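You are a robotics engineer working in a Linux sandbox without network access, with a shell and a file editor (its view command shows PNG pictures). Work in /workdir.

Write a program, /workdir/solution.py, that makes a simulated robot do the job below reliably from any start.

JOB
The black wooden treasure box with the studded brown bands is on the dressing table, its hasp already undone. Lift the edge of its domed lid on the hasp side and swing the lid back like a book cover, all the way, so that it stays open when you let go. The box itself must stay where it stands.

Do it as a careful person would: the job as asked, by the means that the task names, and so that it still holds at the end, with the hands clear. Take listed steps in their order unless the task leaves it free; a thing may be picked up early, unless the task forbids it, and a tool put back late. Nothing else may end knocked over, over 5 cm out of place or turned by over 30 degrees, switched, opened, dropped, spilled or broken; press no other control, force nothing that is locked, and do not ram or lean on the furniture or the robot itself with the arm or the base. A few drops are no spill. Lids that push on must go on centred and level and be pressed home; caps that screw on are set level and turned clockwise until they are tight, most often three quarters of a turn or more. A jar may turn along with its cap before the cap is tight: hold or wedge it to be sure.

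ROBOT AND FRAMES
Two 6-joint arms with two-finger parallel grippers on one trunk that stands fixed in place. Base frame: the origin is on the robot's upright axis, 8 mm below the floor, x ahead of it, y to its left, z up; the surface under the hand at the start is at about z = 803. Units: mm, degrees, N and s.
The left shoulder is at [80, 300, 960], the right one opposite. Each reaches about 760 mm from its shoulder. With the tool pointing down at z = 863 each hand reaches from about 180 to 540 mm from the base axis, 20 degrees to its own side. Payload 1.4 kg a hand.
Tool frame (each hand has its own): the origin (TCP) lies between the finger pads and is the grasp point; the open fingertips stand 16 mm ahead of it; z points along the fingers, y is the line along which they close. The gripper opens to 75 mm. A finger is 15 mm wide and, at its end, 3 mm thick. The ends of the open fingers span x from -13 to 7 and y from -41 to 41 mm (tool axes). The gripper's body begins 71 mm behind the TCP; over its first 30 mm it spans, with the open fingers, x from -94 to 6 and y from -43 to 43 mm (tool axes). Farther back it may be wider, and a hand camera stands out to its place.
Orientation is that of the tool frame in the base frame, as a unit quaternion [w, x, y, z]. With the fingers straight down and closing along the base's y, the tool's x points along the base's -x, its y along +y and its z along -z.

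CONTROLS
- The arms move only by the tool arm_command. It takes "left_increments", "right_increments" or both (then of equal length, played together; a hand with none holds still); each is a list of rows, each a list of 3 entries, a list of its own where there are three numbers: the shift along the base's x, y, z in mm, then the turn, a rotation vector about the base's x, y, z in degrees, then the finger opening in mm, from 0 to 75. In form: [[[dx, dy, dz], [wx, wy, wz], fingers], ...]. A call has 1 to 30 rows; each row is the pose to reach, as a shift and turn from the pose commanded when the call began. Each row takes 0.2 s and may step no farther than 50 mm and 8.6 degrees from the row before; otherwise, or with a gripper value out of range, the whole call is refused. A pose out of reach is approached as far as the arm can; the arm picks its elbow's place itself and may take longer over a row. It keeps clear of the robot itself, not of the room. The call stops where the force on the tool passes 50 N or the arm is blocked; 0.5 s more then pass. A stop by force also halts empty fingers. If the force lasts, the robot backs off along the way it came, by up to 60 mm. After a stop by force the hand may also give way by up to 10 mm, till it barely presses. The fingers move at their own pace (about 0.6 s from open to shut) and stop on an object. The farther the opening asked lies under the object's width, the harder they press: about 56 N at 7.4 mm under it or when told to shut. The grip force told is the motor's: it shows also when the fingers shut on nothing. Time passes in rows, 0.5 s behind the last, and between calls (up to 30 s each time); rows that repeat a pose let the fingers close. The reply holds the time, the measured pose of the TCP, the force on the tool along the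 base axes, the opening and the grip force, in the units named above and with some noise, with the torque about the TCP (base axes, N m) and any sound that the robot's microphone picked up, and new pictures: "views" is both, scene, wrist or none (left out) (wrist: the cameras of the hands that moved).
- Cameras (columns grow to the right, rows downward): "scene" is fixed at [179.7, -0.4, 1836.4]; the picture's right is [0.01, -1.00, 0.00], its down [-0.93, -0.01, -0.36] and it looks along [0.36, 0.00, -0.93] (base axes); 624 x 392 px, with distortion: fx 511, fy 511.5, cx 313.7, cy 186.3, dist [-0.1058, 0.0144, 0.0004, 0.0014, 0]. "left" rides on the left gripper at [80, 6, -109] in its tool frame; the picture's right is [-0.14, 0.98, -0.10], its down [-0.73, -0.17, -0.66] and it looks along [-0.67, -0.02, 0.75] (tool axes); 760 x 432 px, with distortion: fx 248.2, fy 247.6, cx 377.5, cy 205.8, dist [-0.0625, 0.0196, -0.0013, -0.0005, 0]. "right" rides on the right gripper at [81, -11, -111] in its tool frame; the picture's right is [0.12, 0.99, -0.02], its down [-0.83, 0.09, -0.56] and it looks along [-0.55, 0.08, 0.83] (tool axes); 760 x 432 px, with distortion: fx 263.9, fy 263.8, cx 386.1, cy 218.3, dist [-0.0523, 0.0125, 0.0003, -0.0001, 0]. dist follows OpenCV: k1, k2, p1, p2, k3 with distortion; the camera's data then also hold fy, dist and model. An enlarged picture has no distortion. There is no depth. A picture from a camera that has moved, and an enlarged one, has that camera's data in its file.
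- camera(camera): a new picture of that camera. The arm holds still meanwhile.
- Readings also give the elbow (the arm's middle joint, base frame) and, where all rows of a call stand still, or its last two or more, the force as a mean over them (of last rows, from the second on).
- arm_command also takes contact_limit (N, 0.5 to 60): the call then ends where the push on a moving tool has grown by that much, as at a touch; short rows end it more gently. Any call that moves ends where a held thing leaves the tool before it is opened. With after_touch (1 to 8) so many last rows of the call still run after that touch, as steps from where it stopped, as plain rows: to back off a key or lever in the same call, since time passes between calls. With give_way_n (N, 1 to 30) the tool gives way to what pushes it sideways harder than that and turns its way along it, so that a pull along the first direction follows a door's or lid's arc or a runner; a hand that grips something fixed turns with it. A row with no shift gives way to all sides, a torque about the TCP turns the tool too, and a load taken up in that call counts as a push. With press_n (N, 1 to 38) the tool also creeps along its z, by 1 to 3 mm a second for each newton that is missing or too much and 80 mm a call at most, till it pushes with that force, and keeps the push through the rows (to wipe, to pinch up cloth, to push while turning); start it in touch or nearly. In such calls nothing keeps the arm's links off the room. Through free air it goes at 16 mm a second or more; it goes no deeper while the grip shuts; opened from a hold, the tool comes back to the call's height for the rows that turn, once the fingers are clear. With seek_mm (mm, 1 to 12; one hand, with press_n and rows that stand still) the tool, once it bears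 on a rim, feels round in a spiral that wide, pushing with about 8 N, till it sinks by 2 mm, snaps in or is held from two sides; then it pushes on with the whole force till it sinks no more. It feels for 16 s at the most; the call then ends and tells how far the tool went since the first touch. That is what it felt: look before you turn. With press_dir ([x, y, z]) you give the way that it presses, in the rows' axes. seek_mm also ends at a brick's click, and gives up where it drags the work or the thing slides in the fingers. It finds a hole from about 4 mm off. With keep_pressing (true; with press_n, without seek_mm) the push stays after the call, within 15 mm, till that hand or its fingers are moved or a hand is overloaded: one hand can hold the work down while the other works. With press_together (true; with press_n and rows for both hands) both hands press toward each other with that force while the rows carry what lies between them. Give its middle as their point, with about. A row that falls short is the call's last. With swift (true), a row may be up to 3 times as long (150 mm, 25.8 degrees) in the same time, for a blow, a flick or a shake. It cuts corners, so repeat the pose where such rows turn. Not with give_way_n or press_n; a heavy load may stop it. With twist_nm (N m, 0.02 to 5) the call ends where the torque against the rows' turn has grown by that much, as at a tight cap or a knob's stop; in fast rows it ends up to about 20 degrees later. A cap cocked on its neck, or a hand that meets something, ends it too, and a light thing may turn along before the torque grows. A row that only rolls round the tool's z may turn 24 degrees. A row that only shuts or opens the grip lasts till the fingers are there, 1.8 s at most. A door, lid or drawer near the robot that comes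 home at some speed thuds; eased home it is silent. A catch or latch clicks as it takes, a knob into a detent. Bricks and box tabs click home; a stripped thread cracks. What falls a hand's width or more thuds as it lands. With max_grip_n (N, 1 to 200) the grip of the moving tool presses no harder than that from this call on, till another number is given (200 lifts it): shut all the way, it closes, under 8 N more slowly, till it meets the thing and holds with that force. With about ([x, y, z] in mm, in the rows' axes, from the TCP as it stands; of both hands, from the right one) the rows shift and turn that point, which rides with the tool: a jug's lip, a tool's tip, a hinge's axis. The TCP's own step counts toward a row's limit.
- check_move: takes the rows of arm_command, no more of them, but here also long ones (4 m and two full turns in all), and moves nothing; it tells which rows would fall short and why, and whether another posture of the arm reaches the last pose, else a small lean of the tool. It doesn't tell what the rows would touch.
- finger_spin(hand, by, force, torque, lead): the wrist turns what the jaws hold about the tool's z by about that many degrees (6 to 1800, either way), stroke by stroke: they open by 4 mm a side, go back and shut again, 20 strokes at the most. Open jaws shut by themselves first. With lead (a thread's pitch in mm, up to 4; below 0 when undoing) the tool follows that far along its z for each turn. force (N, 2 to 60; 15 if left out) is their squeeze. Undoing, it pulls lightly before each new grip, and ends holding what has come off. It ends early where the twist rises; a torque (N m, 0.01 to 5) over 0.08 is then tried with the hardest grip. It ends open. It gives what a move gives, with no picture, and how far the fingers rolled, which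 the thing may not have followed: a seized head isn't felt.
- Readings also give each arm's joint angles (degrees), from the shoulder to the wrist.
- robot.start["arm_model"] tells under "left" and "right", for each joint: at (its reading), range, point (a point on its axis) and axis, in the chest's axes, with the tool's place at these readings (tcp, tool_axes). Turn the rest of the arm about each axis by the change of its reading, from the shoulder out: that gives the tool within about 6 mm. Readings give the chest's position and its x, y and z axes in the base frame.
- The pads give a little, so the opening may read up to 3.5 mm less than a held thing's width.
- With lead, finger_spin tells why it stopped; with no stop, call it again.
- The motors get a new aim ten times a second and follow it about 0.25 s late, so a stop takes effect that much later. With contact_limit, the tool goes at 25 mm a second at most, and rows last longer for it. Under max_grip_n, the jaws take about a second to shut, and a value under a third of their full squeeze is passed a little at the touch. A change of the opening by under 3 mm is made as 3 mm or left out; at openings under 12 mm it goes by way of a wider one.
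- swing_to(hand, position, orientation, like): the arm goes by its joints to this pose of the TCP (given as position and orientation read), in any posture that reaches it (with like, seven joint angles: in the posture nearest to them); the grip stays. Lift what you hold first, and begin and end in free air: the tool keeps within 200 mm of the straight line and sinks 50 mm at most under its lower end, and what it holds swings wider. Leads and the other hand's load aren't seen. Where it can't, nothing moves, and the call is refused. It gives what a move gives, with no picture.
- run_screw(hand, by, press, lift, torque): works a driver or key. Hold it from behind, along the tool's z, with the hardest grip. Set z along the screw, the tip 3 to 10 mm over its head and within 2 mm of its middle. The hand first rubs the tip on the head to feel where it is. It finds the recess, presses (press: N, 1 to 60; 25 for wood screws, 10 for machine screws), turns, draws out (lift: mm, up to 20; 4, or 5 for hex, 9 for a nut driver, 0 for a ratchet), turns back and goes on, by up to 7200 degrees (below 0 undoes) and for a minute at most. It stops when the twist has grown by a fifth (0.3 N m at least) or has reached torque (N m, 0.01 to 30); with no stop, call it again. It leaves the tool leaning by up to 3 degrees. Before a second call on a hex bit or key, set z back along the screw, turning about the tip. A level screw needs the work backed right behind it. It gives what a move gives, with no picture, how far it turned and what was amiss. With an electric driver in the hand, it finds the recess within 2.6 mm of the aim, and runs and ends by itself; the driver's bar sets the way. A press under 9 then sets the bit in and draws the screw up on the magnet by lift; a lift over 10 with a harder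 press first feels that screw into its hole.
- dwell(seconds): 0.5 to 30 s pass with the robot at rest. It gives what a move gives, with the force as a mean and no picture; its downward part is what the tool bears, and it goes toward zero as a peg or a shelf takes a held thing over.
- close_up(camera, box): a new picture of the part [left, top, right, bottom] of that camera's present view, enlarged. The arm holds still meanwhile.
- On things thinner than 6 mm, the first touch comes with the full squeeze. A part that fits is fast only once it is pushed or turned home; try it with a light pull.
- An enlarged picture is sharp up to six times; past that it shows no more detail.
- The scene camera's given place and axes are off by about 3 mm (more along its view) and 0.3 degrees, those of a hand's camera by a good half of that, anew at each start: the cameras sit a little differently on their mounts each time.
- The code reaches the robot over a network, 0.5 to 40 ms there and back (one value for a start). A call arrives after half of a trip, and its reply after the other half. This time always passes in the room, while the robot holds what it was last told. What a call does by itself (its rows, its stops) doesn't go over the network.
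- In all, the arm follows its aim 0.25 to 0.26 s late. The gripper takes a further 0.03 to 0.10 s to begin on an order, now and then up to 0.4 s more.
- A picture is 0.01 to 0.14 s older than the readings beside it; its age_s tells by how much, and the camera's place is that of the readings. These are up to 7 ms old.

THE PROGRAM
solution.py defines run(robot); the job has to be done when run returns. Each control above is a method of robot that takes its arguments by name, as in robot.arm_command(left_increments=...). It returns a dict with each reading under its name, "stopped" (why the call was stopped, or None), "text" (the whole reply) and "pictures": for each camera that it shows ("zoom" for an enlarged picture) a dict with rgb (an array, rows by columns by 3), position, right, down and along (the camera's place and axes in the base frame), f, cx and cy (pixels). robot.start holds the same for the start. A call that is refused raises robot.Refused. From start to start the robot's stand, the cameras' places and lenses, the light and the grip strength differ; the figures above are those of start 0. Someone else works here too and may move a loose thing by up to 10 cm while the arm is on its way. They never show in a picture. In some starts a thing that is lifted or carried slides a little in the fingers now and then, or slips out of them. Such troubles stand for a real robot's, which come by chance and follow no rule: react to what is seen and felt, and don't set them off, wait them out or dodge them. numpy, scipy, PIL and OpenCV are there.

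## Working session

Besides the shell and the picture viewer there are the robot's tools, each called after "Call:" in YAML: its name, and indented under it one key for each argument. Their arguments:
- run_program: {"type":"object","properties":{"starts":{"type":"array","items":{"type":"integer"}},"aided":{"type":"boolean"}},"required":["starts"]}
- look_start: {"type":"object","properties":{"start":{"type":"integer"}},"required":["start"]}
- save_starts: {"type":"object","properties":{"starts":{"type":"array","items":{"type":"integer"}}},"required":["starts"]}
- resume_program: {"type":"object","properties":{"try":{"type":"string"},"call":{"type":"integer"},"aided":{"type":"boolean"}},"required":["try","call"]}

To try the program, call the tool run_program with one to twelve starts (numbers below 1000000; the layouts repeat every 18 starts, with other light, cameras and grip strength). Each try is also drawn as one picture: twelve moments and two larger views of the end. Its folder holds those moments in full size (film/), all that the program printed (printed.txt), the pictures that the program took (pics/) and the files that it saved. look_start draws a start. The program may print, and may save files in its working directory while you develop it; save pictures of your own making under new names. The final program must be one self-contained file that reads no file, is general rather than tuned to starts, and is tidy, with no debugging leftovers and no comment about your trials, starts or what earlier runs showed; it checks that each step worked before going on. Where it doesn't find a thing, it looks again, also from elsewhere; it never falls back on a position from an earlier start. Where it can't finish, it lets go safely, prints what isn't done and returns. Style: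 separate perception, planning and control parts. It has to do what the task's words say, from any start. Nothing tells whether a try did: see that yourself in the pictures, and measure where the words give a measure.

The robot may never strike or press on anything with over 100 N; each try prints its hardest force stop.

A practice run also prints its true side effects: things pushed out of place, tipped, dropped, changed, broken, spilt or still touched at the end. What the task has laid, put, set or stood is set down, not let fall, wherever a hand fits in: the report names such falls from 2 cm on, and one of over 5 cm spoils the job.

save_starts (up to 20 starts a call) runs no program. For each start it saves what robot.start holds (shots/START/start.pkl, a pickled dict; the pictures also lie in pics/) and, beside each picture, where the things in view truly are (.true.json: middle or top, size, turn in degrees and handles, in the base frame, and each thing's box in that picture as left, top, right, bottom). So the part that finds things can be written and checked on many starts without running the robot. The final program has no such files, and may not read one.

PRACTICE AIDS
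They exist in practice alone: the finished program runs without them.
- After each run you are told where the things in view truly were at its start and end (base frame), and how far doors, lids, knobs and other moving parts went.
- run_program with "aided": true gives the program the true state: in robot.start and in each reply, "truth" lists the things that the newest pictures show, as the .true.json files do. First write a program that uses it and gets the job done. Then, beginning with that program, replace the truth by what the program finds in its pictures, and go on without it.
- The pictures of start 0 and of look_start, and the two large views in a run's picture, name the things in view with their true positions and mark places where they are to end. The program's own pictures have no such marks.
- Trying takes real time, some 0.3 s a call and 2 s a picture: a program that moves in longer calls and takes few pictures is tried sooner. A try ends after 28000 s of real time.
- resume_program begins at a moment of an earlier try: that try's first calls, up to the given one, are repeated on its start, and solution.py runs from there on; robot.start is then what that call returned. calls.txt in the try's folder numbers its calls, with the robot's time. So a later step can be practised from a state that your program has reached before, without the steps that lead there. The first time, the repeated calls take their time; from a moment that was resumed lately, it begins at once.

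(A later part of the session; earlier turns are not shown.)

Call:
run_program:
  starts: [306,307,308,309,310,311,312,313,314]

```text
start 306: the program ran to its end; ended at 139 s after 121 calls; force stops 0; side effects: none; picture: runs/023_start306/film.png
truly, at the start (base frame, mm): treasure box lid middle [570.0, 71.0, 910.0], turned to -0.0 degrees (shut 0.0, open 100.0); charging cable plug middle [469.0, -511.0, 807.0], turned 109.0 degrees; no smoking sign middle [547.0, -469.0, 804.0], turned -91.0 degrees; treasure box hasp middle [488.0, 66.0, 904.0], turned to 100.0 degrees (shut 0.0, open 100.0); white charging cable middle [510.0, -528.0, 807.0]; portable radio speaker middle [612.0, 454.0, 823.0], turned -82.0 degrees; no entry sign middle [571.0, -503.0, 805.0], turned -93.0 degrees; treasure box middle [565.0, 71.0, 846.0], turned -86.0 degrees; dry shampoo can cap middle [677.0, -212.0, 905.0], turned -83.0 degrees; dry shampoo can middle [677.0, -212.0, 849.0], turned -83.0 degrees; lilac liner brush middle [692.0, 271.0, 910.0], turned -171.0 degrees; charging cable plug middle [532.0, -556.0, 809.0], turned -99.0 degrees; mascara cap middle [694.0, -410.0, 886.0], turned -136.0 degrees; silver mascara middle [694.0, -410.0, 853.0], turned -136.0 degrees; nail polish cap middle [702.0, 159.0, 848.0], turned -95.0 degrees; nail polish bottle middle [702.0, 159.0, 829.0], turned -95.0 degrees
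truly, at the end (base frame, mm): treasure box lid middle [659.0, 76.0, 942.0], turned to 100.0 degrees (shut 0.0, open 100.0); charging cable plug middle [469.0, -511.0, 807.0], turned 109.0 degrees; speaker play button middle [589.0, 437.0, 845.0], slid to -0.0 (shut 0.0, open 2.0); no smoking sign middle [547.0, -469.0, 804.0], turned -91.0 degrees; white charging cable middle [510.0, -528.0, 807.0]; speaker power button middle [585.0, 466.0, 845.0], slid to -0.0 (shut 0.0, open 2.0); portable radio speaker middle [612.0, 454.0, 823.0], turned -82.0 degrees; charging cable plug middle [532.0, -556.0, 809.0], turned -99.0 degrees; no entry sign middle [571.0, -503.0, 805.0], turned -93.0 degrees; dry shampoo can cap middle [677.0, -212.0, 905.0], turned -83.0 degrees; treasure box middle [566.0, 70.0, 846.0], turned -86.0 degrees; lilac liner brush middle [692.0, 271.0, 910.0], turned -171.0 degrees; square perfume bottle cap middle [710.0, 352.0, 992.0], turned -81.0 degrees; mascara cap middle [694.0, -410.0, 886.0], turned -136.0 degrees; square perfume bottle middle [710.0, 352.0, 946.0], turned -81.0 degrees; dry shampoo can middle [677.0, -212.0, 849.0], turned -83.0 degrees
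truly, parts that move: treasure box lid turns from 0 (shut) to 100 (open) degrees: -0 at the start, -0 to 100 on the way, 100 at the end; treasure box hasp turns from 0 (shut) to 100 (open) degrees: 100 at the start, 100 to 100 on the way, 100 at the end; curler handle turns from 0 (shut) to 15 (open) degrees: -0 at the start, -0 to -0 on the way, -0 at the end; wide table drawer slides from 0 (shut) to 295 (open) mm: -0 at the start, -0 to -0 on the way, -0 at the end; left small drawer slides from 0 (shut) to 147 (open) mm: 0 at the start, 0 to 0 on the way, 0 at the end; speaker play button slides from 0 (shut) to 2 (open) mm: -0 at the start, -0 to -0 on the way, -0 at the end; speaker power button slides from 0 (shut) to 2 (open) mm: -0 at the start, -0 to -0 on the way, -0 at the end; lotion pump slides from 0 (shut) to 9 (open) mm: -0 at the start, -0 to -0 on the way, -0 at the end
The lid is open all the way and the hands are clear.

start 307: the program ran to its end; ended at 68 s after 62 calls; force stops 0; side effects: none; picture: runs/023_start307/film.png
truly, at the start (base frame, mm): treasure box lid middle [567.0, 23.0, 889.0], turned to -0.0 degrees (shut 0.0, open 100.0); dry shampoo can cap middle [615.0, -249.0, 872.0], turned -110.0 degrees; dry shampoo can middle [615.0, -249.0, 817.0], turned -110.0 degrees; no smoking sign middle [473.0, -499.0, 773.0], turned -99.0 degrees; charging cable plug middle [392.0, -529.0, 776.0], turned 101.0 degrees; speaker play button middle [633.0, 375.0, 814.0], slid to -0.0 (shut 0.0, open 2.0); speaker power button middle [633.0, 404.0, 814.0], slid to -0.0 (shut 0.0, open 2.0); white charging cable middle [430.0, -551.0, 776.0]; no entry sign middle [492.0, -535.0, 774.0], turned -101.0 degrees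; mascara cap middle [624.0, -461.0, 851.0], turned -144.0 degrees; treasure box hasp middle [477.0, 29.0, 883.0], turned to 100.0 degrees (shut 0.0, open 100.0); portable radio speaker middle [658.0, 389.0, 792.0], turned -90.0 degrees; silver mascara middle [624.0, -461.0, 819.0], turned -144.0 degrees; charging cable plug middle [448.0, -581.0, 778.0], turned -107.0 degrees; setting spray middle [703.0, -366.0, 928.0], turned -137.0 degrees; curler handle middle [685.0, -430.0, 881.0], turned to -0.0 degrees (shut 0.0, open 15.0)
truly, at the end (base frame, mm): treasure box lid middle [664.0, 16.0, 924.0], turned to 100.0 degrees (shut 0.0, open 100.0); charging cable plug middle [392.0, -529.0, 776.0], turned 101.0 degrees; no smoking sign middle [473.0, -499.0, 773.0], turned -99.0 degrees; dry shampoo can cap middle [615.0, -249.0, 872.0], turned -110.0 degrees; white charging cable middle [430.0, -551.0, 776.0]; no entry sign middle [492.0, -535.0, 774.0], turned -101.0 degrees; charging cable plug middle [448.0, -581.0, 778.0], turned -107.0 degrees; mascara cap middle [624.0, -461.0, 851.0], turned -144.0 degrees; dry shampoo can middle [615.0, -249.0, 817.0], turned -110.0 degrees; speaker play button middle [633.0, 375.0, 814.0], slid to -0.0 (shut 0.0, open 2.0); speaker power button middle [633.0, 404.0, 814.0], slid to -0.0 (shut 0.0, open 2.0); silver mascara middle [624.0, -461.0, 819.0], turned -144.0 degrees; setting spray middle [703.0, -366.0, 928.0], turned -137.0 degrees; curler handle middle [685.0, -430.0, 881.0], turned to -0.0 degrees (shut 0.0, open 15.0); portable radio speaker middle [658.0, 389.0, 792.0], turned -90.0 degrees; cotton pad jar lid middle [595.0, -614.0, 929.0], turned -94.0 degrees
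truly, parts that move: treasure box lid turns from 0 (shut) to 100 (open) degrees: -0 at the start, -0 to 100 on the way, 100 at the end; speaker play button slides from 0 (shut) to 2 (open) mm: -0 at the start, -0 to -0 on the way, -0 at the end; speaker power button slides from 0 (shut) to 2 (open) mm: -0 at the start, -0 to -0 on the way, -0 at the end; treasure box hasp turns from 0 (shut) to 100 (open) degrees: 100 at the start, 100 to 100 on the way, 100 at the end; curler handle turns from 0 (shut) to 15 (open) degrees: -0 at the start, -0 to -0 on the way, -0 at the end; wide table drawer slides from 0 (shut) to 289 (open) mm: -0 at the start, -0 to -0 on the way, -0 at the end; peach perfume bottle spray button slides from 0 (shut) to 4 (open) mm: -0 at the start, -0 to -0 on the way, -0 at the end; lotion pump slides from 0 (shut) to 9 (open) mm: -0 at the start, -0 to -0 on the way, -0 at the end
The lid is open all the way and the hands are clear.

start 308: the program ran to its end; ended at 133 s after 122 calls; force stops 0; side effects: none; picture: runs/023_start308/film.png
truly, at the start (base frame, mm): treasure box lid middle [534.0, 47.0, 929.0], turned to -0.0 degrees (shut 0.0, open 100.0); mascara cap middle [517.0, -463.0, 824.0], turned -86.0 degrees; no smoking sign middle [447.0, -493.0, 812.0], turned -98.0 degrees; silver mascara middle [547.0, -459.0, 823.0], turned -86.0 degrees; charging cable plug middle [364.0, -526.0, 816.0], turned 102.0 degrees; dry shampoo can middle [616.0, -204.0, 857.0], turned -159.0 degrees; dry shampoo can cap middle [616.0, -204.0, 915.0], turned -159.0 degrees; speaker power button middle [596.0, 442.0, 854.0], slid to -0.0 (shut 0.0, open 2.0); no entry sign middle [467.0, -530.0, 813.0], turned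 -100.0 degrees; treasure box hasp middle [444.0, 52.0, 922.0], turned to 100.0 degrees (shut 0.0, open 100.0); white charging cable middle [403.0, -548.0, 815.0]; portable radio speaker middle [622.0, 428.0, 832.0], turned -89.0 degrees; curler handle middle [638.0, -423.0, 923.0], turned to -0.0 degrees (shut 0.0, open 15.0); charging cable plug middle [422.0, -578.0, 817.0], turned -106.0 degrees; eyelash curler middle [646.0, -436.0, 935.0], turned -141.0 degrees; treasure box middle [529.0, 48.0, 858.0], turned -93.0 degrees
truly, at the end (base frame, mm): treasure box lid middle [631.0, 42.0, 964.0], turned to 100.0 degrees (shut 0.0, open 100.0); charging cable plug middle [364.0, -526.0, 816.0], turned 102.0 degrees; no smoking sign middle [447.0, -493.0, 812.0], turned -98.0 degrees; mascara cap middle [517.0, -463.0, 824.0], turned -86.0 degrees; white charging cable middle [403.0, -548.0, 815.0]; no entry sign middle [467.0, -530.0, 813.0], turned -100.0 degrees; silver mascara middle [547.0, -459.0, 823.0], turned -86.0 degrees; charging cable plug middle [422.0, -578.0, 817.0], turned -106.0 degrees; speaker play button middle [597.0, 413.0, 854.0], slid to -0.0 (shut 0.0, open 2.0); dry shampoo can cap middle [616.0, -204.0, 915.0], turned -159.0 degrees; speaker power button middle [596.0, 442.0, 854.0], slid to -0.0 (shut 0.0, open 2.0); curler handle middle [638.0, -423.0, 923.0], turned to -0.0 degrees (shut 0.0, open 15.0); dry shampoo can middle [616.0, -204.0, 857.0], turned -159.0 degrees; eyelash curler middle [646.0, -436.0, 935.0], turned -141.0 degrees; portable radio speaker middle [622.0, 428.0, 832.0], turned -89.0 degrees; setting spray middle [682.0, -351.0, 972.0], turned -136.0 degrees
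truly, parts that move: treasure box lid turns from 0 (shut) to 100 (open) degrees: -0 at the start, -0 to 100 on the way, 100 at the end; speaker power button slides from 0 (shut) to 2 (open) mm: -0 at the start, -0 to -0 on the way, -0 at the end; treasure box hasp turns from 0 (shut) to 100 (open) degrees: 100 at the start, 100 to 100 on the way, 100 at the end; curler handle turns from 0 (shut) to 15 (open) degrees: -0 at the start, -0 to -0 on the way, -0 at the end; speaker play button slides from 0 (shut) to 2 (open) mm: -0 at the start, -0 to -0 on the way, -0 at the end; lotion pump slides from 0 (shut) to 10 (open) mm: -0 at the start, -0 to -0 on the way, -0 at the end; peach perfume bottle spray button slides from 0 (shut) to 4 (open) mm: -0 at the start, -0 to -0 on the way, -0 at the end; wide table drawer slides from 0 (shut) to 298 (open) mm: -0 at the start, -0 to -0 on the way, -0 at the end
The lid is open all the way and the hands are clear.

start 309: the program ran to its end; ended at 137 s after 118 calls; force stops 0; side effects: none; picture: runs/023_start309/film.png
truly, at the start (base frame, mm): treasure box lid middle [522.0, -8.0, 899.0], turned to -0.0 degrees (shut 0.0, open 100.0); speaker play button middle [573.0, 355.0, 828.0], slid to -0.0 (shut 0.0, open 2.0); dry shampoo can cap middle [596.0, -222.0, 888.0], turned -136.0 degrees; dry shampoo can middle [596.0, -222.0, 832.0], turned -136.0 degrees; portable radio speaker middle [597.0, 371.0, 806.0], turned -87.0 degrees; no smoking sign middle [451.0, -543.0, 787.0], turned -96.0 degrees; roll-on cap middle [661.0, -227.0, 874.0], turned -127.0 degrees; roll-on deodorant middle [661.0, -227.0, 835.0], turned -127.0 degrees; lilac liner brush middle [661.0, 181.0,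 893.0], turned -176.0 degrees; mascara cap middle [603.0, -498.0, 865.0], turned -141.0 degrees; square perfume bottle middle [686.0, 260.0, 929.0], turned -86.0 degrees; silver mascara middle [603.0, -498.0, 834.0], turned -141.0 degrees; treasure box hasp middle [435.0, -5.0, 893.0], turned to 100.0 degrees (shut 0.0, open 100.0); charging cable plug middle [370.0, -578.0, 790.0], turned 104.0 degrees; powder jar middle [696.0, -333.0, 902.0], turned -91.0 degrees; powder jar lid middle [696.0, -333.0, 916.0], turned -91.0 degrees
truly, at the end (base frame, mm): treasure box lid middle [613.0, -9.0, 932.0], turned to 100.0 degrees (shut 0.0, open 100.0); speaker play button middle [573.0, 355.0, 828.0], slid to -0.0 (shut 0.0, open 2.0); speaker power button middle [571.0, 384.0, 828.0], slid to -0.0 (shut 0.0, open 2.0); dry shampoo can cap middle [596.0, -222.0, 888.0], turned -136.0 degrees; charging cable plug middle [370.0, -578.0, 790.0], turned 104.0 degrees; no smoking sign middle [451.0, -543.0, 787.0], turned -96.0 degrees; portable radio speaker middle [597.0, 371.0, 806.0], turned -87.0 degrees; dry shampoo can middle [596.0, -222.0, 832.0], turned -136.0 degrees; white charging cable middle [410.0, -599.0, 790.0]; mascara cap middle [603.0, -498.0, 865.0], turned -141.0 degrees; no entry sign middle [473.0, -579.0, 788.0], turned -98.0 degrees; setting spray cap middle [679.0, -397.0, 1010.0], turned -134.0 degrees; charging cable plug middle [429.0, -628.0, 792.0], turned -104.0 degrees; square perfume bottle cap middle [686.0, 260.0, 975.0], turned -86.0 degrees; silver mascara middle [603.0, -498.0, 834.0], turned -141.0 degrees; setting spray middle [679.0, -397.0, 945.0], turned -134.0 degrees
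truly, parts that move: treasure box lid turns from 0 (shut) to 100 (open) degrees: -0 at the start, -0 to 100 on the way, 100 at the end; speaker play button slides from 0 (shut) to 2 (open) mm: -0 at the start, -0 to -0 on the way, -0 at the end; treasure box hasp turns from 0 (shut) to 100 (open) degrees: 100 at the start, 100 to 100 on the way, 100 at the end; speaker power button slides from 0 (shut) to 2 (open) mm: -0 at the start, -0 to -0 on the way, -0 at the end; deodorant spray button slides from 0 (shut) to 3 (open) mm: -0 at the start, -0 to -0 on the way, -0 at the end; wide table drawer slides from 0 (shut) to 294 (open) mm: -0 at the start, -0 to -0 on the way, -0 at the end; lotion pump slides from 0 (shut) to 9 (open) mm: -0 at the start, -0 to -0 on the way, -0 at the end; peach perfume bottle spray button slides from 0 (shut) to 4 (open) mm: -0 at the start, -0 to -0 on the way, -0 at the end
The lid is open all the way and the hands are clear.

start 310: the program ran to its end; ended at 158 s after 142 calls; force stops 0; side effects: none; picture: runs/023_start310/film.png
truly, at the start (base frame, mm): treasure box lid middle [567.0, 66.0, 896.0], turned to -0.0 degrees (shut 0.0, open 100.0); speaker power button middle [562.0, 453.0, 824.0], slid to -0.0 (shut 0.0, open 2.0); portable radio speaker middle [589.0, 443.0, 802.0], turned -80.0 degrees; charging cable plug middle [497.0, -508.0, 786.0], turned 112.0 degrees; treasure box hasp middle [480.0, 56.0, 890.0], turned to 100.0 degrees (shut 0.0, open 100.0); mascara cap middle [643.0, -384.0, 792.0], turned -63.0 degrees; no smoking sign middle [571.0, -463.0, 783.0], turned -89.0 degrees; lilac liner brush middle [676.0, 268.0, 886.0], turned -168.0 degrees; white charging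 cable middle [538.0, -523.0, 786.0]; silver mascara middle [667.0, -370.0, 792.0], turned -63.0 degrees; treasure box middle [562.0, 66.0, 827.0], turned -84.0 degrees; no entry sign middle [596.0, -496.0, 784.0], turned -91.0 degrees; square perfume bottle middle [690.0, 348.0, 922.0], turned -78.0 degrees; square perfume bottle cap middle [690.0, 348.0, 968.0], turned -78.0 degrees; charging cable plug middle [561.0, -549.0, 788.0], turned -96.0 degrees; pink body mist middle [694.0, 397.0, 934.0], turned -56.0 degrees
truly, at the end (base frame, mm): treasure box lid middle [660.0, 77.0, 930.0], turned to 100.0 degrees (shut 0.0, open 100.0); speaker play button middle [567.0, 425.0, 824.0], slid to -0.0 (shut 0.0, open 2.0); speaker power button middle [562.0, 453.0, 824.0], slid to -0.0 (shut 0.0, open 2.0); charging cable plug middle [497.0, -508.0, 786.0], turned 112.0 degrees; portable radio speaker middle [589.0, 443.0, 802.0], turned -80.0 degrees; no smoking sign middle [571.0, -463.0, 783.0], turned -89.0 degrees; white charging cable middle [538.0, -523.0, 786.0]; mascara cap middle [643.0, -384.0, 792.0], turned -63.0 degrees; square perfume bottle cap middle [690.0, 348.0, 968.0], turned -78.0 degrees; lilac liner brush middle [676.0, 268.0, 886.0], turned -168.0 degrees; square perfume bottle middle [690.0, 348.0, 922.0], turned -78.0 degrees; pink body mist cap middle [694.0, 397.0, 993.0], turned -56.0 degrees; charging cable plug middle [561.0, -549.0, 788.0], turned -96.0 degrees; no entry sign middle [596.0, -496.0, 784.0], turned -91.0 degrees; pink body mist middle [694.0, 397.0, 934.0], turned -56.0 degrees; treasure box middle [561.0, 66.0, 827.0], turned -84.0 degrees
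truly, parts that move: treasure box lid turns from 0 (shut) to 100 (open) degrees: -0 at the start, -0 to 100 on the way, 100 at the end; speaker power button slides from 0 (shut) to 2 (open) mm: -0 at the start, -0 to -0 on the way, -0 at the end; treasure box hasp turns from 0 (shut) to 100 (open) degrees: 100 at the start, 100 to 100 on the way, 100 at the end; curler handle turns from 0 (shut) to 15 (open) degrees: -0 at the start, -0 to -0 on the way, -0 at the end; wide table drawer slides from 0 (shut) to 288 (open) mm: -0 at the start, -0 to -0 on the way, -0 at the end; speaker play button slides from 0 (shut) to 2 (open) mm: -0 at the start, -0 to -0 on the way, -0 at the end; lotion pump slides from 0 (shut) to 9 (open) mm: -0 at the start, -0 to -0 on the way, -0 at the end; peach perfume bottle spray button slides from 0 (shut) to 4 (open) mm: -0 at the start, -0 to -0 on the way, -0 at the end
The lid is open all the way and the hands are clear.

start 311: the program ran to its end; ended at 136 s after 119 calls; force stops 0; side effects: none; picture: runs/023_start311/film.png
truly, at the start (base frame, mm): treasure box lid middle [588.0, -54.0, 806.0], turned to -0.0 degrees (shut 0.0, open 100.0); treasure box hasp middle [514.0, -58.0, 800.0], turned to 100.0 degrees (shut 0.0, open 100.0); treasure box middle [584.0, -54.0, 747.0], turned -87.0 degrees; green mousse can cap middle [705.0, -24.0, 905.0], turned -118.0 degrees; dry shampoo can cap middle [710.0, -268.0, 799.0], turned -124.0 degrees
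truly, at the end (base frame, mm): treasure box lid middle [670.0, -50.0, 835.0], turned to 100.0 degrees (shut 0.0, open 100.0); speaker power button middle [604.0, 294.0, 746.0], slid to -0.0 (shut 0.0, open 1.0); speaker play button middle [608.0, 268.0, 746.0], slid to -0.0 (shut 0.0, open 1.0); portable radio speaker middle [628.0, 284.0, 727.0], turned -83.0 degrees; charging cable plug middle [494.0, -567.0, 713.0], turned 108.0 degrees; pink body mist cap middle [720.0, 236.0, 899.0], turned -60.0 degrees
truly, parts that move: treasure box lid turns from 0 (shut) to 100 (open) degrees: -0 at the start, -0 to 100 on the way, 100 at the end; treasure box hasp turns from 0 (shut) to 100 (open) degrees: 100 at the start, 100 to 100 on the way, 100 at the end; speaker power button slides from 0 (shut) to 1 (open) mm: -0 at the start, -0 to -0 on the way, -0 at the end; speaker play button slides from 0 (shut) to 1 (open) mm: -0 at the start, -0 to -0 on the way, -0 at the end; wide table drawer slides from 0 (shut) to 260 (open) mm: 0 at the start, 0 to 0 on the way, 0 at the end; deodorant spray button slides from 0 (shut) to 3 (open) mm: -0 at the start, -0 to -0 on the way, -0 at the end; lotion pump slides from 0 (shut) to 8 (open) mm: -0 at the start, -0 to -0 on the way, -0 at the end; peach perfume bottle spray button slides from 0 (shut) to 4 (open) mm: -0 at the start, -0 to -0 on the way, -0 at the end
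The lid is open all the way and the hands are clear.

start 312: the program ran to its end; ended at 147 s after 122 calls; force stops 0; side effects: none; picture: runs/023_start312/film.png
truly, at the start (base frame, mm): treasure box lid middle [588.0, -77.0, 816.0], turned to -0.0 degrees (shut 0.0, open 100.0); treasure box hasp middle [509.0, -71.0, 811.0], turned to 100.0 degrees (shut 0.0, open 100.0); dry shampoo can cap middle [643.0, -338.0, 806.0], turned -139.0 degrees; roll-on cap middle [660.0, -271.0, 793.0], turned -82.0 degrees; treasure box middle [583.0, -77.0, 755.0], turned -94.0 degrees; green mousse can cap middle [700.0, -77.0, 914.0], turned -82.0 degrees; dry shampoo can middle [643.0, -338.0, 755.0], turned -139.0 degrees; roll-on deodorant middle [660.0, -271.0, 758.0], turned -82.0 degrees
truly, at the end (base frame, mm): treasure box lid middle [670.0, -82.0, 847.0], turned to 100.0 degrees (shut 0.0, open 100.0); dry shampoo can cap middle [643.0, -338.0, 806.0], turned -139.0 degrees; charging cable plug middle [429.0, -581.0, 718.0], turned 101.0 degrees; roll-on cap middle [660.0, -271.0, 793.0], turned -82.0 degrees; no smoking sign middle [503.0, -554.0, 715.0], turned -99.0 degrees; dry shampoo can middle [643.0, -338.0, 755.0], turned -139.0 degrees; speaker power button middle [648.0, 272.0, 752.0], slid to -0.0 (shut 0.0, open 1.0); speaker play button middle [648.0, 245.0, 752.0], slid to -0.0 (shut 0.0, open 1.0); white charging cable middle [463.0, -602.0, 718.0]; setting spray cap middle [713.0, -432.0, 915.0], turned -136.0 degrees; roll-on deodorant middle [660.0, -271.0, 758.0], turned -82.0 degrees; mascara cap middle [570.0, -547.0, 725.0], turned -63.0 degrees
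truly, parts that move: treasure box lid turns from 0 (shut) to 100 (open) degrees: -0 at the start, -0 to 100 on the way, 100 at the end; treasure box hasp turns from 0 (shut) to 100 (open) degrees: 100 at the start, 100 to 100 on the way, 100 at the end; speaker power button slides from 0 (shut) to 1 (open) mm: -0 at the start, -0 to -0 on the way, -0 at the end; speaker play button slides from 0 (shut) to 1 (open) mm: -0 at the start, -0 to -0 on the way, -0 at the end; wide table drawer slides from 0 (shut) to 264 (open) mm: -0 at the start, -0 to -0 on the way, -0 at the end; deodorant spray button slides from 0 (shut) to 3 (open) mm: -0 at the start, -0 to -0 on the way, -0 at the end; lotion pump slides from 0 (shut) to 8 (open) mm: -0 at the start, -0 to -0 on the way, -0 at the end; peach perfume bottle spray button slides from 0 (shut) to 4 (open) mm: -0 at the start, -0 to -0 on the way, -0 at the end
The lid is open all the way and the hands are clear.

start 313: the program ran to its end; ended at 79 s after 74 calls; force stops 0; side effects: none; picture: runs/023_start313/film.png
truly, at the start (base frame, mm): treasure box lid middle [543.0, -52.0, 840.0], turned to -0.0 degrees (shut 0.0, open 100.0); speaker power button middle [568.0, 307.0, 770.0], slid to -0.0 (shut 0.0, open 1.0); speaker play button middle [571.0, 281.0, 770.0], slid to -0.0 (shut 0.0, open 1.0); portable radio speaker middle [592.0, 296.0, 750.0], turned -84.0 degrees; dry shampoo can cap middle [644.0, -270.0, 824.0], turned -75.0 degrees; treasure box hasp middle [459.0, -54.0, 834.0], turned to 100.0 degrees (shut 0.0, open 100.0); dry shampoo can middle [644.0, -270.0, 773.0], turned -75.0 degrees; pink body mist middle [686.0, 245.0, 873.0], turned -61.0 degrees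; pink body mist cap middle [686.0, 245.0, 928.0], turned -61.0 degrees; square perfume bottle cap middle [679.0, 200.0, 904.0], turned -83.0 degrees; square perfume bottle middle [679.0, 200.0, 862.0], turned -83.0 degrees; no smoking sign middle [505.0, -544.0, 732.0], turned -93.0 degrees; roll-on cap middle [680.0, -206.0, 807.0], turned -98.0 degrees; treasure box middle [538.0, -52.0, 775.0], turned -88.0 degrees; mascara cap middle [641.0, -495.0, 800.0], turned -138.0 degrees; charging cable plug middle [433.0, -579.0, 735.0], turned 107.0 degrees
truly, at the end (base frame, mm): treasure box lid middle [633.0, -49.0, 873.0], turned to 100.0 degrees (shut 0.0, open 100.0); speaker power button middle [568.0, 307.0, 770.0], slid to -0.0 (shut 0.0, open 1.0); speaker play button middle [571.0, 281.0, 770.0], slid to -0.0 (shut 0.0, open 1.0); portable radio speaker middle [592.0, 296.0, 750.0], turned -84.0 degrees; dry shampoo can cap middle [644.0, -270.0, 824.0], turned -75.0 degrees; charging cable plug middle [433.0, -579.0, 735.0], turned 107.0 degrees; pink body mist cap middle [686.0, 245.0, 928.0], turned -61.0 degrees; no smoking sign middle [505.0, -544.0, 732.0], turned -93.0 degrees; square perfume bottle cap middle [679.0, 200.0, 904.0], turned -83.0 degrees; pink body mist middle [686.0, 245.0, 873.0], turned -61.0 degrees; dry shampoo can middle [644.0, -270.0, 773.0], turned -75.0 degrees; white charging cable middle [470.0, -596.0, 735.0]; setting spray cap middle [705.0, -399.0, 936.0], turned -131.0 degrees; square perfume bottle middle [679.0, 200.0, 862.0], turned -83.0 degrees; mascara cap middle [641.0, -495.0, 800.0], turned -138.0 degrees; travel atomiser cap middle [706.0, 214.0, 905.0], turned -86.0 degrees
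truly, parts that move: treasure box lid turns from 0 (shut) to 100 (open) degrees: -0 at the start, -0 to 100 on the way, 100 at the end; speaker power button slides from 0 (shut) to 1 (open) mm: -0 at the start, -0 to -0 on the way, -0 at the end; speaker play button slides from 0 (shut) to 1 (open) mm: -0 at the start, -0 to -0 on the way, -0 at the end; treasure box hasp turns from 0 (shut) to 100 (open) degrees: 100 at the start, 100 to 100 on the way, 100 at the end; deodorant spray button slides from 0 (shut) to 3 (open) mm: -0 at the start, -0 to -0 on the way, -0 at the end; wide table drawer slides from 0 (shut) to 269 (open) mm: -0 at the start, -0 to -0 on the way, -0 at the end; lotion pump slides from 0 (shut) to 9 (open) mm: -0 at the start, -0 to -0 on the way, -0 at the end; peach perfume bottle spray button slides from 0 (shut) to 4 (open) mm: -0 at the start, -0 to -0 on the way, -0 at the end
The lid is open all the way and the hands are clear.

start 314: the program ran to its end; ended at 137 s after 121 calls; force stops 0; side effects: none; picture: runs/023_start314/film.png
truly, at the start (base frame, mm): treasure box lid middle [497.0, 69.0, 920.0], turned to -0.0 degrees (shut 0.0, open 100.0); speaker play button middle [520.0, 437.0, 848.0], slid to -0.0 (shut 0.0, open 2.0); mascara cap middle [533.0, -436.0, 818.0], turned -81.0 degrees; no smoking sign middle [468.0, -475.0, 806.0], turned -92.0 degrees; speaker power button middle [516.0, 466.0, 848.0], slid to -0.0 (shut 0.0, open 2.0); portable radio speaker middle [543.0, 455.0, 826.0], turned -83.0 degrees; silver mascara middle [563.0, -430.0, 817.0], turned -81.0 degrees; lilac liner brush middle [622.0, 269.0, 913.0], turned -171.0 degrees; charging cable plug middle [390.0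, -516.0, 810.0], turned 108.0 degrees; treasure box hasp middle [410.0, 64.0, 913.0], turned to 100.0 degrees (shut 0.0, open 100.0); dry shampoo can cap middle [608.0, -188.0, 908.0], turned -124.0 degrees; dry shampoo can middle [608.0, -188.0, 851.0], turned -124.0 degrees; no entry sign middle [492.0, -510.0, 808.0], turned -94.0 degrees; white charging cable middle [431.0, -534.0, 809.0]; treasure box middle [492.0, 68.0, 851.0], turned -87.0 degrees; square perfume bottle middle [641.0, 350.0, 949.0], turned -82.0 degrees
truly, at the end (base frame, mm): treasure box lid middle [593.0, 74.0, 953.0], turned to 100.0 degrees (shut 0.0, open 100.0); charging cable plug middle [390.0, -516.0, 810.0], turned 108.0 degrees; speaker play button middle [520.0, 437.0, 848.0], slid to -0.0 (shut 0.0, open 2.0); no smoking sign middle [468.0, -475.0, 806.0], turned -92.0 degrees; speaker power button middle [516.0, 466.0, 848.0], slid to -0.0 (shut 0.0, open 2.0); mascara cap middle [533.0, -436.0, 818.0], turned -81.0 degrees; white charging cable middle [431.0, -534.0, 809.0]; portable radio speaker middle [543.0, 455.0, 826.0], turned -83.0 degrees; no entry sign middle [492.0, -510.0, 808.0], turned -94.0 degrees; lilac liner brush middle [622.0, 269.0, 913.0], turned -171.0 degrees; charging cable plug middle [453.0, -562.0, 811.0], turned -100.0 degrees; silver mascara middle [563.0, -430.0, 817.0], turned -81.0 degrees; square perfume bottle cap middle [641.0, 350.0, 996.0], turned -82.0 degrees; dry shampoo can cap middle [608.0, -188.0, 908.0], turned -124.0 degrees; square perfume bottle middle [641.0, 350.0, 949.0], turned -82.0 degrees; pink body mist cap middle [648.0, 400.0, 1023.0], turned -60.0 degrees
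truly, parts that move: treasure box lid turns from 0 (shut) to 100 (open) degrees: -0 at the start, -0 to 100 on the way, 100 at the end; speaker play button slides from 0 (shut) to 2 (open) mm: -0 at the start, -0 to -0 on the way, -0 at the end; speaker power button slides from 0 (shut) to 2 (open) mm: -0 at the start, -0 to -0 on the way, -0 at the end; treasure box hasp turns from 0 (shut) to 100 (open) degrees: 100 at the start, 100 to 100 on the way, 100 at the end; curler handle turns from 0 (shut) to 15 (open) degrees: -0 at the start, -0 to -0 on the way, -0 at the end; lotion pump slides from 0 (shut) to 10 (open) mm: -0 at the start, -0 to -0 on the way, -0 at the end; peach perfume bottle spray button slides from 0 (shut) to 4 (open) mm: -0 at the start, -0 to -0 on the way, -0 at the end; drop-shaped perfume bottle spray button slides from 0 (shut) to 4 (open) mm: -0 at the start, -0 to -0 on the way, -0 at the end
The lid is open all the way and the hands are clear.
```

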